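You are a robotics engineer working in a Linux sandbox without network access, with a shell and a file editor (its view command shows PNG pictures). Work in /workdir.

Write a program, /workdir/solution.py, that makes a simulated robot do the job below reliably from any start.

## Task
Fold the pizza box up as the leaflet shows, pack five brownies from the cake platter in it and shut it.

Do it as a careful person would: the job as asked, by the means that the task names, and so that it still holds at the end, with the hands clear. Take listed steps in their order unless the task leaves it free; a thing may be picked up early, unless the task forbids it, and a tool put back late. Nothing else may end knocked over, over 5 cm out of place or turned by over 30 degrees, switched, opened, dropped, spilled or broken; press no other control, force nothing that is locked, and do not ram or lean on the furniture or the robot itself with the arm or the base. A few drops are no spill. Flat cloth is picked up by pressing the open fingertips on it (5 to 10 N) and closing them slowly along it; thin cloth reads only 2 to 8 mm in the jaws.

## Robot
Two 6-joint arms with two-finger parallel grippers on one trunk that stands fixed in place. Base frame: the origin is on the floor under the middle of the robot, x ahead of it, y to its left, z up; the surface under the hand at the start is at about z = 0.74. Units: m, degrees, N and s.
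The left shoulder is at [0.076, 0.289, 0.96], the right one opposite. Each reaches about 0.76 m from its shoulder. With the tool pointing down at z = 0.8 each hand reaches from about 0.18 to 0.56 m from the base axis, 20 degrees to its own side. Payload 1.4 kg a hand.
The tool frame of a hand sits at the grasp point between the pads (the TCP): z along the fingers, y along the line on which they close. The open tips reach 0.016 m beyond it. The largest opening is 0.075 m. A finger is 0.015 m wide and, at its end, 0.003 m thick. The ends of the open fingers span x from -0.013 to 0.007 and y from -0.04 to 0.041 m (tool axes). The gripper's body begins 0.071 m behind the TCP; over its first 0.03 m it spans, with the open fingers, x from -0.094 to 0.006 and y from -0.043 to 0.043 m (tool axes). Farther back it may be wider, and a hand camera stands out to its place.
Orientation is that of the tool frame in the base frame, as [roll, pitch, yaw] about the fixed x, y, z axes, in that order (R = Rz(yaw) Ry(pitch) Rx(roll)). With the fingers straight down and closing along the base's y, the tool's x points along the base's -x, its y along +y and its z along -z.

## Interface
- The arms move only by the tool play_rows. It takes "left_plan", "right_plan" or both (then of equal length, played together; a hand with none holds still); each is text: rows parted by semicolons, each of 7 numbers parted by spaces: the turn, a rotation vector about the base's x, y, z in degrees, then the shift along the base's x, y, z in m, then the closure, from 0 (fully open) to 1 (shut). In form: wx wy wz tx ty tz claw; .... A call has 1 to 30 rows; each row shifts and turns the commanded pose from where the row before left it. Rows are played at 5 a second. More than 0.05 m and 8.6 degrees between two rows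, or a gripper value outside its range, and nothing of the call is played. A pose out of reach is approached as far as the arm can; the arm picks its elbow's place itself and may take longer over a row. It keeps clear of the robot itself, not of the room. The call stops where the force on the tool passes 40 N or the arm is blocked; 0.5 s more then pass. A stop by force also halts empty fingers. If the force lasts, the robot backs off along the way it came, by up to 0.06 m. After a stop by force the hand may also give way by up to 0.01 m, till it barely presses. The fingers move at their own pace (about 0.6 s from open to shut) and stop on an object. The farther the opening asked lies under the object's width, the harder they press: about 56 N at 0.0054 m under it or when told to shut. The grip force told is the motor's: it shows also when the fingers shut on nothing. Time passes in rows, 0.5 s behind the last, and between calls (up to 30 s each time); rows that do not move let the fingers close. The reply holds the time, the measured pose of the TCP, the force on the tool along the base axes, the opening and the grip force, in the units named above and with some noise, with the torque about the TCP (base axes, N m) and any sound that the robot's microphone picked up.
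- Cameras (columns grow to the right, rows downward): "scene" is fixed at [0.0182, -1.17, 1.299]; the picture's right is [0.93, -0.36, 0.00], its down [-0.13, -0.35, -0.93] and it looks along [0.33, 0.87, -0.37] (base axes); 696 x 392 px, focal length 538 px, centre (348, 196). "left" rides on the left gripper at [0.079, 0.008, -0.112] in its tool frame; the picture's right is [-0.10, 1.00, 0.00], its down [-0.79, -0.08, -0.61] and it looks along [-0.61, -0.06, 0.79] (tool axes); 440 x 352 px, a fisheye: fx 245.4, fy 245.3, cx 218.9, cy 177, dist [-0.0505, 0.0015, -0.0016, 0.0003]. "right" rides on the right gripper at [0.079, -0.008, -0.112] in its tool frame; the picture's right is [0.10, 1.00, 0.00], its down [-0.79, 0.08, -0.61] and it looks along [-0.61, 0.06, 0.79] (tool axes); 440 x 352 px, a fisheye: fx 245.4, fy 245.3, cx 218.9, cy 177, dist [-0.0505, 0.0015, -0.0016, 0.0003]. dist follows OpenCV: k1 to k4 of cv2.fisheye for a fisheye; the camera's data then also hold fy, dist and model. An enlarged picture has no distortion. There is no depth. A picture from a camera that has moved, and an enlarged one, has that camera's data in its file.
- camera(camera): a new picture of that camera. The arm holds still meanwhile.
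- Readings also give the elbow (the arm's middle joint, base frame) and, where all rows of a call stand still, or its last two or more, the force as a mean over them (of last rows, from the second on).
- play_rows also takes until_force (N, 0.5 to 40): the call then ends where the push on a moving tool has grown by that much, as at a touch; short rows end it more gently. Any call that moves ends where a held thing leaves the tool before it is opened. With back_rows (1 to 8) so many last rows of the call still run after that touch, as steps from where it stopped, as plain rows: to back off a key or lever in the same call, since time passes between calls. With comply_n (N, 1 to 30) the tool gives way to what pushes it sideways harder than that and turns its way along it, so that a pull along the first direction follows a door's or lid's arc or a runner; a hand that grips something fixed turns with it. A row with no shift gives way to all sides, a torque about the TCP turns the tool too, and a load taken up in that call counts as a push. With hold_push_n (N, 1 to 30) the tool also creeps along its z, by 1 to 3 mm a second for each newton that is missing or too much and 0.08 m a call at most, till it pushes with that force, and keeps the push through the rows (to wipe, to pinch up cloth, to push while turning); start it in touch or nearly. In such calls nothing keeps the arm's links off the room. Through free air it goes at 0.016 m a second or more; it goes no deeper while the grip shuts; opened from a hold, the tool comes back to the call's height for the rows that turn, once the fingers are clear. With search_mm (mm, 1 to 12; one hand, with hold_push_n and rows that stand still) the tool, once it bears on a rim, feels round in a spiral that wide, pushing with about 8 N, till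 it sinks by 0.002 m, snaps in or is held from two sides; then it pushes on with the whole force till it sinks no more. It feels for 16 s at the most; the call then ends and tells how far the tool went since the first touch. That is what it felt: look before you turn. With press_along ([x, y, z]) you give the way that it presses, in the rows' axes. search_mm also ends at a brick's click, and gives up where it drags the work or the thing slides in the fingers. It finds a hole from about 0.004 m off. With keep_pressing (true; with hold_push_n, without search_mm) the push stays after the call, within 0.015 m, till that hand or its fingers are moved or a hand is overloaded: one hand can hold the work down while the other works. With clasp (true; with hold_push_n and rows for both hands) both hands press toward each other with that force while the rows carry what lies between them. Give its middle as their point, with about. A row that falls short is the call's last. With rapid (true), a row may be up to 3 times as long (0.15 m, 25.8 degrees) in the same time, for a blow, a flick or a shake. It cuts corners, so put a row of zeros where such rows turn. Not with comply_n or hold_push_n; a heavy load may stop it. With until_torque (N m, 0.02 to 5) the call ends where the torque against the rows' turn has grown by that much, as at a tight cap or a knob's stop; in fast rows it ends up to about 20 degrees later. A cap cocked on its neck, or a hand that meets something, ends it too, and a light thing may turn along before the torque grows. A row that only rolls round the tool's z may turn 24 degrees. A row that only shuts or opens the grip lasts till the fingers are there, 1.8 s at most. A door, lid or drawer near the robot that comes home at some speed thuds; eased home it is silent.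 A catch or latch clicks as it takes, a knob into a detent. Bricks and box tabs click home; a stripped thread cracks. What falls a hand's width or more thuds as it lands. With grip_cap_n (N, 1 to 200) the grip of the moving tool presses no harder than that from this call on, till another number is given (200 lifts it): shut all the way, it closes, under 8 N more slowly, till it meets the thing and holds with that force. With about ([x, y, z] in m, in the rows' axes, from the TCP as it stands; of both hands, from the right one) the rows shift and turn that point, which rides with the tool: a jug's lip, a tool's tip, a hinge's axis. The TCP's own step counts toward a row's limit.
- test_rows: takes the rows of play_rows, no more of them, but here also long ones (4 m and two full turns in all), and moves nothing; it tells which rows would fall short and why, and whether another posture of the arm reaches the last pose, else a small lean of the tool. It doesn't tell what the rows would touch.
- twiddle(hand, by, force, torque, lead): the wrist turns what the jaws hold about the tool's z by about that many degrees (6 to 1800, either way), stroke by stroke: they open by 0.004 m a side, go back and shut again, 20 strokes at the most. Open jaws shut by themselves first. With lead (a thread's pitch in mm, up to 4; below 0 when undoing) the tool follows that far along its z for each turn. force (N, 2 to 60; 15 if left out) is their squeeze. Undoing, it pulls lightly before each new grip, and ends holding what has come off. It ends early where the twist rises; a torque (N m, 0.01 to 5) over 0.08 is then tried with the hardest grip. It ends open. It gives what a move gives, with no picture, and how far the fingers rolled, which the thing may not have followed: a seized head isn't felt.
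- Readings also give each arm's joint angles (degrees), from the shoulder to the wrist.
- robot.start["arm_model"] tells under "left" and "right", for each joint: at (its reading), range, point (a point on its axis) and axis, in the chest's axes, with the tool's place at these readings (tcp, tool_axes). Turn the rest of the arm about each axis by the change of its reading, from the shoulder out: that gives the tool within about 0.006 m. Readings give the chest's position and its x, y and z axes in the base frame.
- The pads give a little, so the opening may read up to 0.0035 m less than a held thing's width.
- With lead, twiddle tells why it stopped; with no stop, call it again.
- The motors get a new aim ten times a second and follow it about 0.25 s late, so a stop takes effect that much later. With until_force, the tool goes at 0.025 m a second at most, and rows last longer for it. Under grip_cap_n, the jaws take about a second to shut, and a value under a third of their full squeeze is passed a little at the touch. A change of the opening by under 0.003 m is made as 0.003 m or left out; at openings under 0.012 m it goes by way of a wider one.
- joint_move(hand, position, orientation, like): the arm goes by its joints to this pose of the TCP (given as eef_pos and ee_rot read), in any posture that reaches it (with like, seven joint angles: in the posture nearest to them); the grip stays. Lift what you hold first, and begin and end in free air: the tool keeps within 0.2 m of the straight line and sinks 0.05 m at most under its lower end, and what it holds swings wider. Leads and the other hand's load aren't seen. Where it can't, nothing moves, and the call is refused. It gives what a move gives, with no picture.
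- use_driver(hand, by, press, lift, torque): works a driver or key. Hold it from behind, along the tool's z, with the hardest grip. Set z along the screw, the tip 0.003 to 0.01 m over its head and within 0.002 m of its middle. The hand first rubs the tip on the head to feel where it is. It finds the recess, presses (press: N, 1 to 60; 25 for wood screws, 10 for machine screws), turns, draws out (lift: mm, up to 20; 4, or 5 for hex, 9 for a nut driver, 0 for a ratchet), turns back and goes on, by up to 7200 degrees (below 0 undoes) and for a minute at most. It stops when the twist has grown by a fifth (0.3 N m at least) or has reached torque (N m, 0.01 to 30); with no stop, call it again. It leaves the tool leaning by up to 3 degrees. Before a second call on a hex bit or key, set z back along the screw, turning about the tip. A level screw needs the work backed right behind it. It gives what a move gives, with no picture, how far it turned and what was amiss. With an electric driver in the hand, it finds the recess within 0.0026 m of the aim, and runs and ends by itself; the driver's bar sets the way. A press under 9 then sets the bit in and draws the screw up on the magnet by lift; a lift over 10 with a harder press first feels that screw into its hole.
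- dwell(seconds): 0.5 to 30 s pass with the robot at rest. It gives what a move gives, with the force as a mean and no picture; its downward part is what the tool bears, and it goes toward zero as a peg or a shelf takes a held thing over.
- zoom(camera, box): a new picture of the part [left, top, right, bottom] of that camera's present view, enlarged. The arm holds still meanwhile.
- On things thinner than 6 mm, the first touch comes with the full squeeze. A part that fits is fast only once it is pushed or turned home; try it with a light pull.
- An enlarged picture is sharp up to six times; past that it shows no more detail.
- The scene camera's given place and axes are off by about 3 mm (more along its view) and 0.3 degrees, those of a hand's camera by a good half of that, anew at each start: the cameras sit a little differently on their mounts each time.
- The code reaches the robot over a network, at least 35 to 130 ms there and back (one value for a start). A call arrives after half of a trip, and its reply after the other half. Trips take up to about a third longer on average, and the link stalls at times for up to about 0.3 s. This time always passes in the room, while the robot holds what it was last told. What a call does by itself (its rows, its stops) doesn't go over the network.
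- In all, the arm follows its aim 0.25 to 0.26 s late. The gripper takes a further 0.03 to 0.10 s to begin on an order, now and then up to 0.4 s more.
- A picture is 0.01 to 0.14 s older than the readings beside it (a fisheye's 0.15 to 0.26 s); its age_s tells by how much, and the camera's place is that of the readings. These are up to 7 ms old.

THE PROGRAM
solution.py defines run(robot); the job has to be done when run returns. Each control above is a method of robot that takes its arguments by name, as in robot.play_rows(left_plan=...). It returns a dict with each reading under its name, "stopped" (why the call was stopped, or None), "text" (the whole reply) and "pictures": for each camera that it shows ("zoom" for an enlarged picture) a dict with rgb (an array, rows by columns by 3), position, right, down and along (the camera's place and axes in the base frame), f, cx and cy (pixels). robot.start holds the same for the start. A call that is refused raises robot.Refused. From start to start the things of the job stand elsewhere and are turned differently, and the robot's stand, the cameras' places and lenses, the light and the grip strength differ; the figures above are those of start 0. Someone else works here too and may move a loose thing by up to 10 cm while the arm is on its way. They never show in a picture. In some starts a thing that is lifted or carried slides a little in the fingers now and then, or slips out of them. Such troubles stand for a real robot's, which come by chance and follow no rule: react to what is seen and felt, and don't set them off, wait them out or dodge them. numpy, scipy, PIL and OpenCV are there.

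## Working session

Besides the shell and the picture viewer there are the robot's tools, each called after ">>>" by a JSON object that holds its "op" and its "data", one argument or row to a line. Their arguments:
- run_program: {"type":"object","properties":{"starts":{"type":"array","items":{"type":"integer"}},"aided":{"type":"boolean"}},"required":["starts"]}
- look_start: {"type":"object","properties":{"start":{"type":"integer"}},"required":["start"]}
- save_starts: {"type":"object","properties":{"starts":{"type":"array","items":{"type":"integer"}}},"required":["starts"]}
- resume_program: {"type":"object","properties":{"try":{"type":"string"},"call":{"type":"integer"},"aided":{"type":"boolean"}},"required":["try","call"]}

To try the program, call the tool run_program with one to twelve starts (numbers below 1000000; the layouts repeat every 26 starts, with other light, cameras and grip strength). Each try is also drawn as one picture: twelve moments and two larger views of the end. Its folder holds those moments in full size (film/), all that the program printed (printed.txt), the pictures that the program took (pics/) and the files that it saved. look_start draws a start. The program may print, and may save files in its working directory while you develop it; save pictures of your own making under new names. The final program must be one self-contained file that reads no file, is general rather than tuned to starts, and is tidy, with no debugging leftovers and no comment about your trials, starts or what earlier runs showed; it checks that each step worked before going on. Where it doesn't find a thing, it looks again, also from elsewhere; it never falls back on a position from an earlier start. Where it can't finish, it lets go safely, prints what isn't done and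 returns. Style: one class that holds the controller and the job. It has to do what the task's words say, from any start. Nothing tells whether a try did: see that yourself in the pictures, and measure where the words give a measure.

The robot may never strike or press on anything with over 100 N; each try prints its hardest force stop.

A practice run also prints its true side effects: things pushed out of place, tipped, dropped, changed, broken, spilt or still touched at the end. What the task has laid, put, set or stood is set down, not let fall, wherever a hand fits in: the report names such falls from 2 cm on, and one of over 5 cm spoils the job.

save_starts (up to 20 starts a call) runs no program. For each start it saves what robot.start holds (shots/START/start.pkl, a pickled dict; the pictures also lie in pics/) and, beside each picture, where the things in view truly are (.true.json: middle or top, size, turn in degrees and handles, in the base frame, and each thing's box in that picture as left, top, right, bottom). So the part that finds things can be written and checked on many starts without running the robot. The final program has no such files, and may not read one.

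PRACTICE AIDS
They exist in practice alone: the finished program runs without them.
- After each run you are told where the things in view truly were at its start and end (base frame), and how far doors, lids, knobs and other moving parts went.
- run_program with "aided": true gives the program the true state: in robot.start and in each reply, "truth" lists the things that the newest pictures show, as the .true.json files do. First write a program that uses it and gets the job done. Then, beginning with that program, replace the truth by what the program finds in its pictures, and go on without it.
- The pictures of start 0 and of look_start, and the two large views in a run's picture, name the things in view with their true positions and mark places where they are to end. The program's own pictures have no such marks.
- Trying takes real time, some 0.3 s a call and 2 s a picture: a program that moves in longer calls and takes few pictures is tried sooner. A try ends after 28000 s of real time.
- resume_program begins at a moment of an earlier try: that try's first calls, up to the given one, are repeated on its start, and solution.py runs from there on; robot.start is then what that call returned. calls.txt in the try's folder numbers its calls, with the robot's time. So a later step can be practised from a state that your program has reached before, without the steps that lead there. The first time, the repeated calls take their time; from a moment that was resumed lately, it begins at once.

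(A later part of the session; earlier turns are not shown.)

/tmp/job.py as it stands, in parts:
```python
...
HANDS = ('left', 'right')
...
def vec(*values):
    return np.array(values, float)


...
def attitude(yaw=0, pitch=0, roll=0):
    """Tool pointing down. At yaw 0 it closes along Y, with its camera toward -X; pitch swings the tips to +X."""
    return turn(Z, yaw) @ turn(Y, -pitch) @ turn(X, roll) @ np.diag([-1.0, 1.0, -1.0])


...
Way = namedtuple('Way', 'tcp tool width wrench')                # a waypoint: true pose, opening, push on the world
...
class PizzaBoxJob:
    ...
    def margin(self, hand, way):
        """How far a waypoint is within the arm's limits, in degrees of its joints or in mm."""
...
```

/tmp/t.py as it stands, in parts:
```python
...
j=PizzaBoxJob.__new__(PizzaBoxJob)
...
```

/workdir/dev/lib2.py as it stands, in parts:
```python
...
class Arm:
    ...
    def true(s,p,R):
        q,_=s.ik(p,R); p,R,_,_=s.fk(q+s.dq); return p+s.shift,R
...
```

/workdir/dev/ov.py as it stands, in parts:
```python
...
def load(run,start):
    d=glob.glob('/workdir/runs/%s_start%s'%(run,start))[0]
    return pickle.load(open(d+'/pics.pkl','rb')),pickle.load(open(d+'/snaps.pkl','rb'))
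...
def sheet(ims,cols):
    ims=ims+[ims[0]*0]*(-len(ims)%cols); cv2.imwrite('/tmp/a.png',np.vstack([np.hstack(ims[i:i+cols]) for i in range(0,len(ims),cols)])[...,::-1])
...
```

```bash
cd /workdir
cat > /tmp/t2.py <<'E'
from t import *
import json,glob
for s in range(26):
    T=json.load(open(glob.glob('/workdir/shots/%d/**/*scene*.true.json'%s,recursive=True)[0]))['things']
    B=sorted([t['centre'] for t in T if t['name']=='brownie'],key=lambda c:c[1]); o=[]
    for c in B:
        best=None
        for p in range(0,75,5):
            for h in HANDS:
                tool=attitude(0,p); tcp=vec(c[0],c[1],0.75)-tool@vec(0.007,0,0.016)+0.006*X
                if best is None and j.margin(h,Way(tcp,tool,0.066,np.zeros(6)))>=3: best='%s%d'%(h[0],p)
        o.append('%4.0f:%s'%(c[1]*1e3,best))
    print(s,'%.0f'%(B[0][0]*1e3),*o)
print([t for t in T if t['name']=='brownie'][0]); print({t['name'] for t in T})
E
cd /tmp; python3 t2.py
```

```text
0 615 -200:r25 -122:r30  -45:r35   33:l35  110:l30
1 565 -150:r15  -72:r20    5:l30   83:l20  160:l15
2 562 -241:r10 -164:r15  -86:r20   -9:l30   69:l20
3 615 -200:r25 -122:r30  -45:r35   33:l35  110:l30
4 665 -100:r40  -22:r50   55:l45  133:l40  210:l35
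5 615 -200:r25 -122:r30  -45:r35   33:l35  110:l30
6 515 -250:r0 -172:r5  -95:r10  -17:r15   60:l10
7 665 -100:r40  -22:r50   55:l45  133:l40  210:l35
8 515 -250:r0 -172:r5  -95:r10  -17:r15   60:l10
9 565 -100:r20  -22:r30   55:l25  133:l15  210:l10
10 665 -150:r35  -72:r45    5:l55   83:l45  160:l35
11 615 -250:r20 -172:r25  -95:r30  -17:r40   60:l35
12 565 -100:r20  -22:r30   55:l25  133:l15  210:l10
13 715 -250:r45 -172:r50  -95:r55  -17:r65   60:l60
14 563 -244:r10 -167:r15  -89:r20  -12:l30   66:l20
15 615 -150:r25  -72:r35    5:l40   83:l30  160:l25
16 615 -150:r25  -72:r35    5:l40   83:l30  160:l25
17 615 -200:r25 -122:r30  -45:r35   33:l35  110:l30
18 610 -141:r25  -63:r35   14:l40   92:l30  169:l25
19 565 -200:r10 -122:r15  -45:r25   33:l25  110:l20
20 615 -150:r25  -72:r35    5:l40   83:l30  160:l25
21 665 -250:r35 -172:r35  -95:r40  -17:r50   60:l45
22 515 -200:r0 -122:r5  -45:r15   33:l15  110:l5
23 665 -100:r40  -22:r50   55:l45  133:l40  210:l35
24 665 -250:r35 -172:r35  -95:r40  -17:r50   60:l45
25 665 -300:r30 -222:r35 -145:r35  -67:r45   10:l50
{'name': 'brownie', 'centre': [0.666, -0.222, 0.757], 'size': [0.048, 0.048, 0.02], 'yaw': -88.0, 'tilt': 0, 'foot_top_z': [0.747, 0.767], 'box': [395, 200, 414, 216]}
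{'pizza box front wall', 'pizza box right lid wing', 'brownie', 'pizza box', 'pizza box right back ear', 'pizza box back wall', 'pizza box wall top', 'pizza box lid', 'pizza box inside', 'pizza box right front ear', 'pizza box inner wall', 'pizza box right side'}
```

```bash
cd /workdir && ls runs | tr '\n' ' ' | cut -c1-1500; cat > /tmp/t3.py <<'E'
import sys; sys.path.insert(0,'/workdir/dev')
from ov import *
ims=[]
for s in (0,3,4,8,9,13,15,20):
    st=pickle.load(open('/workdir/shots/%d/start.pkl'%s,'rb')); ims.append(cv2.resize(st['pictures']['left']['rgb'][150:300,40:400],None,fx=1.8,fy=1.8))
sheet(ims,2)
E
python3 /tmp/t3.py
```

```text
003_start0 004_start13 005_start0 006_start13 007_start5 008_start5 009_start5 010_start5 011_start5 012_start5 013_start5 014_start25 014_start6 014_start8 015_start31 015_start5 015_start57 015_start83 016_start5 017_start5 018_start20 018_start46 018_start72 019_start20 020_start20 021_start20 022_start20 023_start20 024_start20 025_start20 026_start20 027_start20 028_start20 029_start0 029_start1 029_start13 029_start15 029_start20 029_start22 029_start24 029_start25 029_start3 029_start4 029_start6 029_start9 030_start1 030_start13 030_start20 030_start4 030_start6 031_start4 032_start1 033_start1 034_start1 035_start1 035_start13 035_start20 035_start4 035_start6 036_start1 036_start13 036_start20 036_start4 036_start6 037_start1 038_start1 039_start1 040_start1 041_start1 042_start1 043_start1 044_start1 045_start1 046_start1 047_start1 048_start1 049_start1 050_start1 051_start1 052_start1 
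```

View /tmp/a.png

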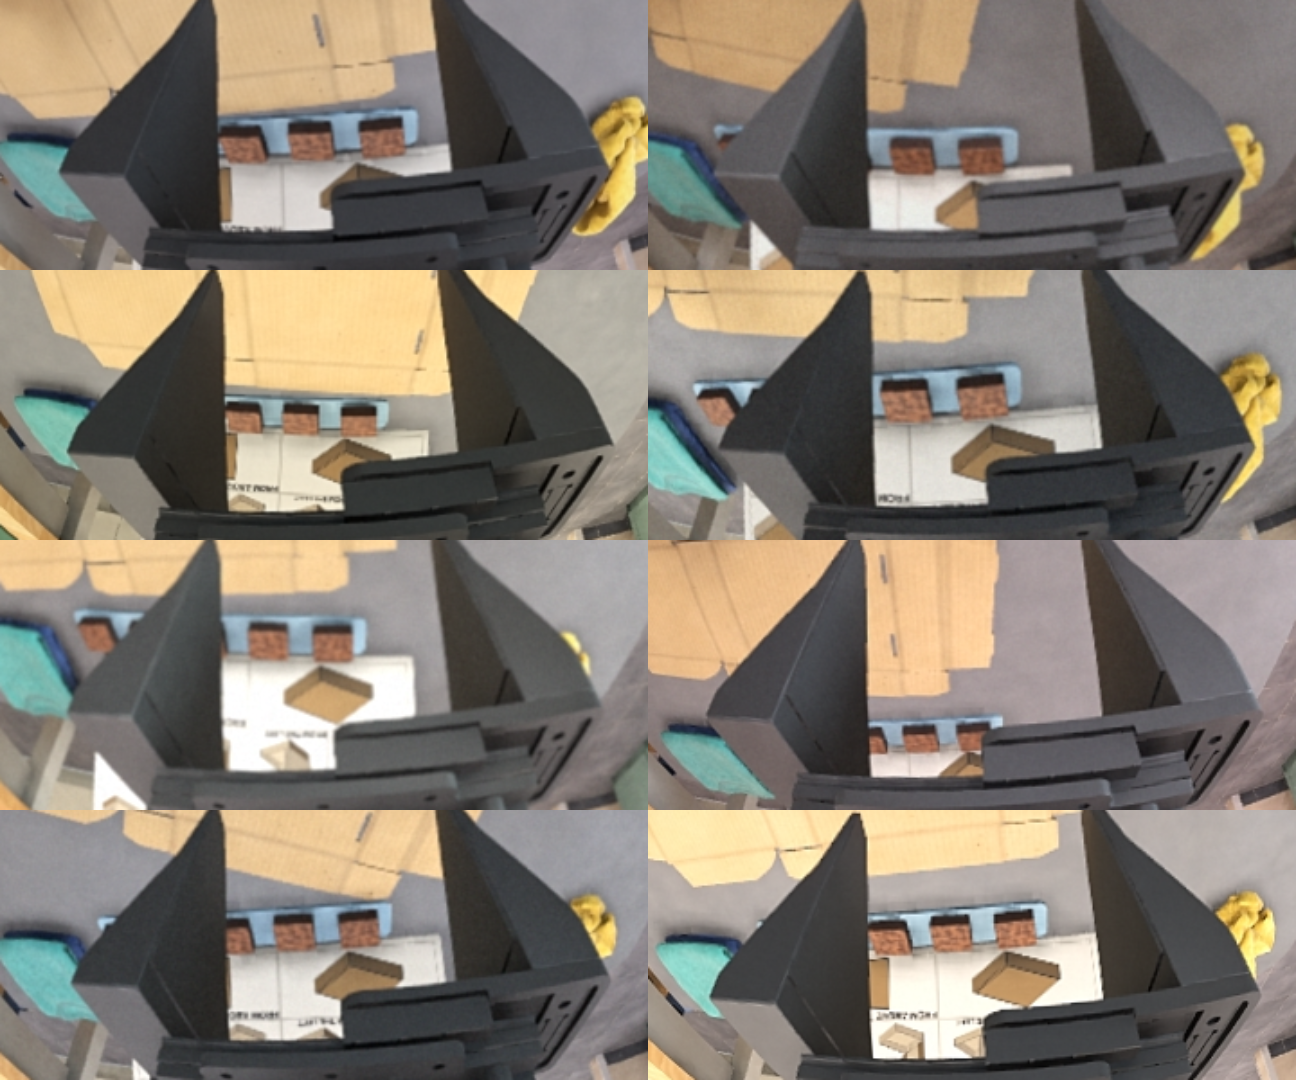

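```bash
cd /workdir; wc -l src/* dev/*; cat src/a_head.py
```

```text
    313 src/a_head.py
    235 src/b_see.py
    186 src/c_move.py
    182 src/d_job.py
    160 src/e_two.py
     58 src/f_wall.py
    127 src/g_lid.py
     29 src/i_shut.py
    214 dev/cal1.pkl
     20 dev/cal1.py
     27 dev/cal2.py
      1 dev/cal20.pkl
     14 dev/cal3.py
     25 dev/exp0.py
     40 dev/fake.py
     63 dev/flap.py
     25 dev/kin0.py
     25 dev/ko.py
   7590 dev/leaflet.png
      3 dev/lg.sh
     40 dev/lib0.py
    107 dev/lib1.py
    114 dev/lib2.py
      2 dev/mk.sh
     12 dev/mont.py
      0 dev/old
     22 dev/ov.py
     11 dev/pinch0.py
      6 dev/show.py
      4 dev/snap.py
     31 dev/stitch.py
     24 dev/strokes.py
   5399 dev/top.png
     54 dev/vis0.py
     83 dev/wrap.py
  15246 total
"""Fold a pizza box from its flat blank, pack five brownies in it and shut it.

Frames: "base" is the robot's frame. The "box" frame sits on the table under the middle of the box's floor,
with X across the box (away from the robot), Y toward its front wall and Z up. Lengths are in m, forces in N,
angles in degrees except in the arm's joints and in the estimator's state, which are in radians.
"""
import re
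from collections import namedtuple
from functools import partial
from itertools import product

import cv2
import numpy as np
from scipy.ndimage import map_coordinates
from scipy.spatial.transform import Rotation

HANDS = ('left', 'right')
OTHER = {'left': 'right', 'right': 'left'}
X, Y, Z = np.eye(3)
TABLE = 0.74
CARD = 0.003
OPEN = 0.075
TIP = np.array([-0.001, 0, 0.016])      # between the fingers' ends, in the tool frame
NONE = np.zeros(3)


# ---------------------------------------------------------------- rotations

def vec(*values):
    return np.array(values, float)


def spin(rotvec):
    """Rotation matrix of a rotation vector in radians. Like the functions of the arms, it also takes stacks."""
    rotvec = np.asarray(rotvec, float)
    return Rotation.from_rotvec(rotvec.reshape(-1, 3)).as_matrix().reshape(*rotvec.shape, 3)


def turn(axis, degrees):
    return spin(np.radians(degrees)[..., None] * axis)


def apply(matrix, vector):
    return (matrix @ vector[..., None])[..., 0]


def undo(matrix):
    return np.swapaxes(matrix, -1, -2)


def rotvec_of(matrix):
    return Rotation.from_matrix(matrix).as_rotvec()


def cos(degrees):
    return np.cos(np.radians(degrees))


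def sin(degrees):
    return np.sin(np.radians(degrees))


def attitude(yaw=0, pitch=0, roll=0):
    """Tool pointing down. At yaw 0 it closes along Y, with its camera toward -X; pitch swings the tips to +X."""
    return turn(Z, yaw) @ turn(Y, -pitch) @ turn(X, roll) @ np.diag([-1.0, 1.0, -1.0])


# ---------------------------------------------------------------- the arms

UPPER_ARM, FOREARM, WRIST, ELBOW_BEND = 0.264, 0.25224, 0.074, np.radians(13.76)
WRIST_TO_TCP = vec(0.044, 0, 0.1663)
JOINT_RANGE = np.radians([[-148, 148], [-88, 118], [2, 175], [-88, 88], [-88, 88], [-118, 118]])
STIFFNESS = vec(80, 80, 80, 10, 10, 10)                    # of the motors, N m / rad
BORNE = np.triu(np.ones((6, 6))) * vec(0, 1.5, 1.0, 0.45, 0.4, 0.8)      # the links' masses that each joint bears
FLEX = 0.07                                                # of the links, as a share of the motors' give
MOST_STRAIN = 0.084                                        # a command farther from the tool counts as a blocked arm
FRICTION_LAG = np.radians([0.2, 0.6, 0.5, 0.3, 0.4, 0.35])
# The robot keeps the commanded hand (these points of it, in the tool frame) away from a ledge of its trunk.
HULL = np.array([[x, side * y, z] for side in (-1, 1) for x, y, z in (
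    (0.004, 0.04, 0.012), (0.004, 0.05, -0.03), (-0.035, 0.054, -0.029), (-0.093, 0.06, -0.063), (0.004, 0.061, -0.058),
    (-0.092, 0.023, -0.095), (0.004, 0.035, -0.104), (0.042, 0.003, -0.135), (0.097, 0.002, -0.124), (-0.052, 0.036, -0.203))])
LEDGE = vec(0, 0, 0.8295), vec(0.144, 1, 0.0255)           # its middle and half size
COLUMN = vec(0, 0, -0.03), vec(0.05, 0.06, 0.09)           # the same for the foot of each arm, from its root
POLE = vec(-0.055, 0)                                      # an upright between the arms
LEDGE_GAP = 0.024
CORNERS = np.array([corner for corner in product((-1, 0, 1), repeat=3) if corner.count(0) < 2])


# Middles and half sizes of the boxes round a hand, in its tool frame, that the other arm is kept out of.
BULK = (np.array([[-0.0365, 0, -0.039], [-0.045, 0, -0.1325], [0.0625, 0, -0.1325]]),
        np.array([[0.0485, 0.024, 0.051], [0.055, 0.055, 0.0525], [0.0525, 0.015, 0.0275]]))


def outside(points, middle, half):
    """How far points are from a box."""
    x, y, z = (np.abs(points[..., k] - middle[..., k]) - half[..., k] for k in range(3))
    return np.sqrt(sum(np.maximum(part, 0) ** 2 for part in (x, y, z))) + np.minimum(np.maximum(np.maximum(x, y), z), 0)


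def finger_faces(width):
    """The wedge that holds both fingers, in the tool frame: outward normals and their distances."""
    normals = np.array([[0, 0, 1], [1, 0, 0], [-1, 0, 0.6], [0, 1, 0.2], [0, -1, 0.2], [0, 0, -1]])
    lengths = np.linalg.norm(normals, axis=1)
    return normals / lengths[:, None], vec(0.016, 0.007, 0.0196, width / 2 + 0.0062, width / 2 + 0.0062, 0.071) / lengths


def forward(root, q):
    """TCP position and orientation, Jacobian, the joints' torque from the arm's weight, and the forearm's ends."""
    q = np.moveaxis(q, -1, 0)[..., None]
    swing = spin(q[0] * Z)
    outward, across, up = swing[..., 0], swing[..., 1], swing[..., 2]
    shoulder = root + 0.02 * outward
    elbow = shoulder + UPPER_ARM * (np.sin(q[1]) * outward + np.cos(q[1]) * Z)
    slope = q[1] + q[2] - ELBOW_BEND
    wrist = elbow + FOREARM * (np.sin(slope) * outward + np.cos(slope) * Z)
    link = swing @ spin((q[1] + q[2] + q[3]) * Y)
    centre = wrist + WRIST * link[..., 2]
    tool = link @ spin(q[4] * X) @ spin(q[5] * Z)
    tcp = centre + tool @ WRIST_TO_TCP
    points = np.stack([shoulder - 0.02 * outward, shoulder, elbow, wrist, centre, centre], -2)
    axes = np.stack([up, across, across, across, link[..., 0], tool[..., 2]], -2)
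    jacobian = undo(np.concatenate([np.cross(axes, tcp[..., None, :] - points), axes], -1))
    middles = np.stack([shoulder, (shoulder + elbow) / 2, (elbow + wrist) / 2, centre, centre, (centre + tcp) / 2], -2)
    moments = BORNE @ middles - BORNE.sum(1)[:, None] * points
    return tcp, tool, jacobian, (np.cross(moments, -9.8 * Z) * axes).sum(-1), points[..., 2:4, :]


def inverse(root, tcp, tool):
    """Joint angles for a TCP pose, and how many m of reach are to spare."""
    x, y, z = np.moveaxis(tcp - tool @ WRIST_TO_TCP - root, -1, 0)
    swing = np.arctan2(y, x)
    local = spin(-swing[..., None] * Z) @ tool
    pitch = np.arctan2(local[..., 0, 2], local[..., 2, 2]) % (2 * np.pi)
    out, up = np.hypot(x, y) - 0.02 - WRIST * np.sin(pitch), z - WRIST * np.cos(pitch)
    bend = np.arccos(np.clip((out ** 2 + up ** 2 - UPPER_ARM ** 2 - FOREARM ** 2) / (2 * UPPER_ARM * FOREARM), -1, 1))
    shoulder = np.arctan2(out, up) - np.arctan2(FOREARM * np.sin(bend), UPPER_ARM + FOREARM * np.cos(bend))
    elbow = bend + ELBOW_BEND
    q = np.stack([swing, shoulder, elbow, pitch - shoulder - elbow, -np.arcsin(np.clip(local[..., 1, 2], -1, 1)),
                  np.arctan2(local[..., 1, 0], local[..., 1, 1])], -1)
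    return q, UPPER_ARM + FOREARM - np.hypot(out, up)


# ---------------------------------------------------------------- the blank

Panel = namedtuple('Panel', 'parent hinge outward outline')


def make_panels():
    """The blank's panels as it lies flat, parents before their children."""
    def both(*half):
        return list(half) + [(-x, y) for x, y in half[::-1]]

    panels = {
        'floor': (None, (0, 0), (0, 1), both((0.0964, 0.1015), (0.0964, -0.1015))),
        'front wall': ('floor', (0, 0.1015), (0, 1), both((0.098, 0.1525), (0.098, 0.1015))),
        'wall top': ('front wall', (0, 0.1525), (0, 1), both((0.094, 0.1593), (0.094, 0.1525))),
        'inner wall': ('wall top', (0, 0.1593), (0, 1), both(
            (0.035, 0.2075), (0.037, 0.2105), (0.07, 0.2105), (0.072, 0.2075), (0.094, 0.2075), (0.094, 0.1593))),
        'back wall': ('floor', (0, -0.1015), (0, -1), both((0.097, -0.1015), (0.097, -0.1525))),
        'lid': ('back wall', (0, -0.1525), (0, -1), both((0.0935, -0.1525), (0.0935, -0.3457))),
        'flap': ('lid', (0, -0.3457), (0, -1), both((0.088, -0.3457), (0.076, -0.3887))),
    }
    for side, k in (('far', 1), ('near', -1)):
        for name, parent, hinge, outward, outline in (
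                ('side', 'floor', (0.0964, 0), (1, 0),
                 [(0.0964, 0.099), (0.148, 0.099), (0.148, -0.099), (0.0964, -0.099)]),
                ('front ear', side + ' side', (0.123, 0.098), (0, 1),
                 [(0.0995, 0.098), (0.0995, 0.1597), (0.136, 0.1597), (0.146, 0.14), (0.146, 0.098)]),
                ('back ear', side + ' side', (0.123, -0.098), (0, -1),
                 [(0.0995, -0.098), (0.0995, -0.157), (0.136, -0.157), (0.146, -0.137), (0.146, -0.098)]),
                ('wing', 'lid', (0.092, -0.265), (1, 0),
                 [(0.092, -0.159), (0.101, -0.1605), (0.109, -0.1655), (0.118, -0.1745), (0.1275, -0.1885),
                  (0.1355, -0.205), (0.1355, -0.322), (0.092, -0.34)])):
            panels[side + ' ' + name] = (parent, (k * hinge[0], hinge[1]), (k * outward[0], outward[1]),
                                         [(k * x, y) for x, y in outline])
    return {name: Panel(parent, vec(*hinge, 0), vec(*outward, 0), np.c_[outline, np.zeros(len(outline))])
            for name, (parent, hinge, outward, outline) in panels.items()}


def make_rim(spacing=0.005):
    """Points along all the panels' edges: panel number, place, direction along and out of the edge."""
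    rim = []
    for number, panel in enumerate(PANELS.values()):
        corners = panel.outline
        sense = np.sign(np.cross(corners, np.roll(corners, -1, 0)).sum())
        for a, b in zip(corners, np.roll(corners, -1, 0)):
            length = np.linalg.norm(b - a)
            count, along = int(length / spacing), (b - a) / length
            rim += [(number, a + (b - a) * (i + 0.5) / count, along, sense * np.cross(along, Z)) for i in range(count)]
    return [np.array(column) for column in zip(*rim)]


def make_stencils():
    """Each panel's shape on a grid of 1 mm, with the flat blank's origin at (400, 400)."""
    stencils = np.zeros((len(PANELS), 800, 800), np.uint8)
    for stencil, panel in zip(stencils, PANELS.values()):
        cv2.fillPoly(stencil, [np.round(panel.outline[:, :2] * 1000 + 400).astype(np.int32)], 1)
    return stencils.astype(bool)


def hangs_on(name, hinge):
    return name is not None and (name == hinge or hangs_on(PANELS[name].parent, hinge))


PANELS = make_panels()
NAMES = list(PANELS)
HINGES = NAMES[1:]
MOVED_BY = np.array([[hangs_on(name, hinge) for hinge in HINGES] for name in NAMES])
RIM_PANEL, RIM_POINT, RIM_ALONG, RIM_OUT = make_rim()
STENCILS = make_stencils()


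def fold_blank(angles):
    """Rotation and shift that take each panel from the flat blank into the box frame, for hinge angles in rad."""
    turns, shifts = [np.eye(3)], [CARD / 2 * Z]
    for name, angle in zip(HINGES, angles):
        panel = PANELS[name]
        parent = NAMES.index(panel.parent)
        local = spin(angle * np.cross(panel.outward, Z))
        turns.append(turns[parent] @ local)
        shifts.append(shifts[parent] + turns[parent] @ (panel.hinge - local @ panel.hinge))
    return np.array(turns), np.array(shifts)


def cast(shape, origin, rays):
    """How far along each ray the first panel is met, in units of the ray's length; inf where there is none."""
    nearest = np.full(len(rays), np.inf)
    for stencil, rotation, shift in zip(STENCILS, *shape):
        start, way = (origin - shift) @ rotation, rays @ rotation
        reach = -start[2] / np.where(np.abs(way[:, 2]) < 1e-9, 1e-9, way[:, 2])
        cell = np.clip((start[:2] + reach[:, None] * way[:, :2]) * 1000 + 400.5, 0, 799).astype(int)
        nearest = np.where(stencil[cell[:, 1], cell[:, 0]] & (reach > 0), np.minimum(nearest, reach), nearest)
    return nearest


def outline_from(shape, eye):
    """The edge points that are seen from eye: panel number, place, direction along the edge, and whether the
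    surroundings rather than more card lie behind them."""
    turns, shifts = shape[0][RIM_PANEL], shape[1][RIM_PANEL]
    point, along, out = (np.einsum('nij,nj->ni', turns, v) for v in (RIM_POINT, RIM_ALONG, RIM_OUT))
    point, normal = point + shifts, turns[:, :, 2]
    aside = np.cross(along, point - eye)
    aside *= (np.where((aside * out).sum(1) < 0, -1, 1) / np.linalg.norm(aside, axis=1))[:, None]
    distance = np.linalg.norm(point - eye, axis=1)
    margin = (0.001 + distance * 0.012)[:, None] * aside
    outside, inside = (cast(shape, eye, point + k * margin - eye) for k in (1, -1))
    gap = 0.012 / distance
    seen = (outside > 1 + gap) & (inside > 1 - gap) & np.isfinite(inside)
    point = point + CARD / 2 * np.sign((aside * normal).sum(1))[:, None] * normal
    return RIM_PANEL[seen], point[seen], aside[seen], along[seen], np.isinf(outside[seen])


# ---------------------------------------------------------------- pictures

def project(picture, points):
    """Pixels of points that are given in the axes of a fisheye camera."""
    radius = np.hypot(points[..., 0], points[..., 1]) + 1e-12
    angle = np.arctan2(radius, points[..., 2])
    scale = angle * np.polyval([*picture['dist'][::-1], 1], angle ** 2) / radius
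    return np.stack([picture['f'] * points[..., 0] * scale + picture['cx'],
                     picture['fy'] * points[..., 1] * scale + picture['cy']], -1)


def sample(image, pixels):
    return map_coordinates(image, [pixels[..., 1], pixels[..., 0]], order=1, cval=0)


def colour_planes(rgb):
    """Red minus blue, the same as a share of both, and brightness."""
    smooth = cv2.GaussianBlur(rgb.astype(np.float32), (0, 0), 0.7)
    red, blue = smooth[..., 0], smooth[..., 2]
    return red - blue, (red - blue) / (red + blue + 8), smooth.max(2)


def find_edges(planes, pixels, normals, reach):
    """Look along each normal for the step from card to its surroundings: offset, found, and open to view."""
    steps = np.arange(-reach - 3, reach + 3.01, 0.5)
    lines = pixels[:, None] + steps[:, None] * normals[:, None]
    tint, warmth, light = (sample(plane, lines) for plane in planes)
    drop = tint[:, 4:-8] - tint[:, 8:-4]
    valid = (warmth[:, :-12] > 0.14) & (warmth[:, 12:] < 0.12) & (light[:, 12:] > DARK)
    best = (drop * valid * (1 - 0.3 * np.abs(steps[6:-6]) / reach)).argmax(1)
    rows, inner = np.arange(len(best)), np.clip(best, 1, drop.shape[1] - 2)
    before, peak, after = (drop[rows, inner + k] for k in (-1, 0, 1))
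    offset = steps[inner + 6] + 0.5 * np.clip(0.5 * (before - after) / np.minimum(before - 2 * peak + after, -1e-3), -1, 1)
    middle = len(steps) // 2
    clear = (light[:, middle + 6] > DARK) & ((light[:, middle - 6] > DARK) | (warmth[:, middle - 6] > 0.14))
    return offset, valid[rows, inner] & (peak > 10) & (best == inner), clear


def find_fingertip(planes, pixel):
    """Apex of the dark finger that ends near pixel, or None unless it stands out against card all round."""
    left, top = np.round(pixel).astype(int) - 14
    _, warmth, light = (cv2.resize(plane[top:top + 28, left:left + 28], None, fx=4, fy=4) for plane in planes)
    ground, finger = np.median(light[:16]), np.percentile(light[-16:], 10)
    dark = light < (ground + finger) / 2
    if ground < finger + 60 or dark[:16].any() or np.mean(warmth[~dark] > 0.14) < 0.93:
        return None
    labels = cv2.connectedComponents(dark.astype(np.uint8))[1]
    rows, columns = np.nonzero(labels == np.bincount(labels[dark]).argmax())
    return vec(left + (columns[rows < rows.min() + 4].mean() + 0.5) / 4 - 0.5, top + rows.min() / 4 - 0.5)


DARK = 75

# The estimator's state. Per arm: joint offsets, sag per N m, shift of its root, shift and turn of its camera.
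ARM = {'left': slice(0, 21), 'right': slice(21, 42)}
ARM_SPREAD = np.r_[np.radians([2, 2, 2, 4, 3, 3]), 0, 0.002, 0.002, 0.008, 0.008, 0.004, [0.006] * 3, [0.002] * 3, [0.004] * 3]
BOX = slice(42, 45)                 # x, y and yaw of the box frame
FOLDS = slice(45, 59)               # the hinges' angles
WOBBLE = slice(59, 65)              # what the arm's model misses in a single picture
TILT = 65                           # how far the box is tipped on its front edge
WOBBLE_SPREAD = np.r_[[0.001] * 3, [0.004] * 3]wc: dev/old: Is a directory
```

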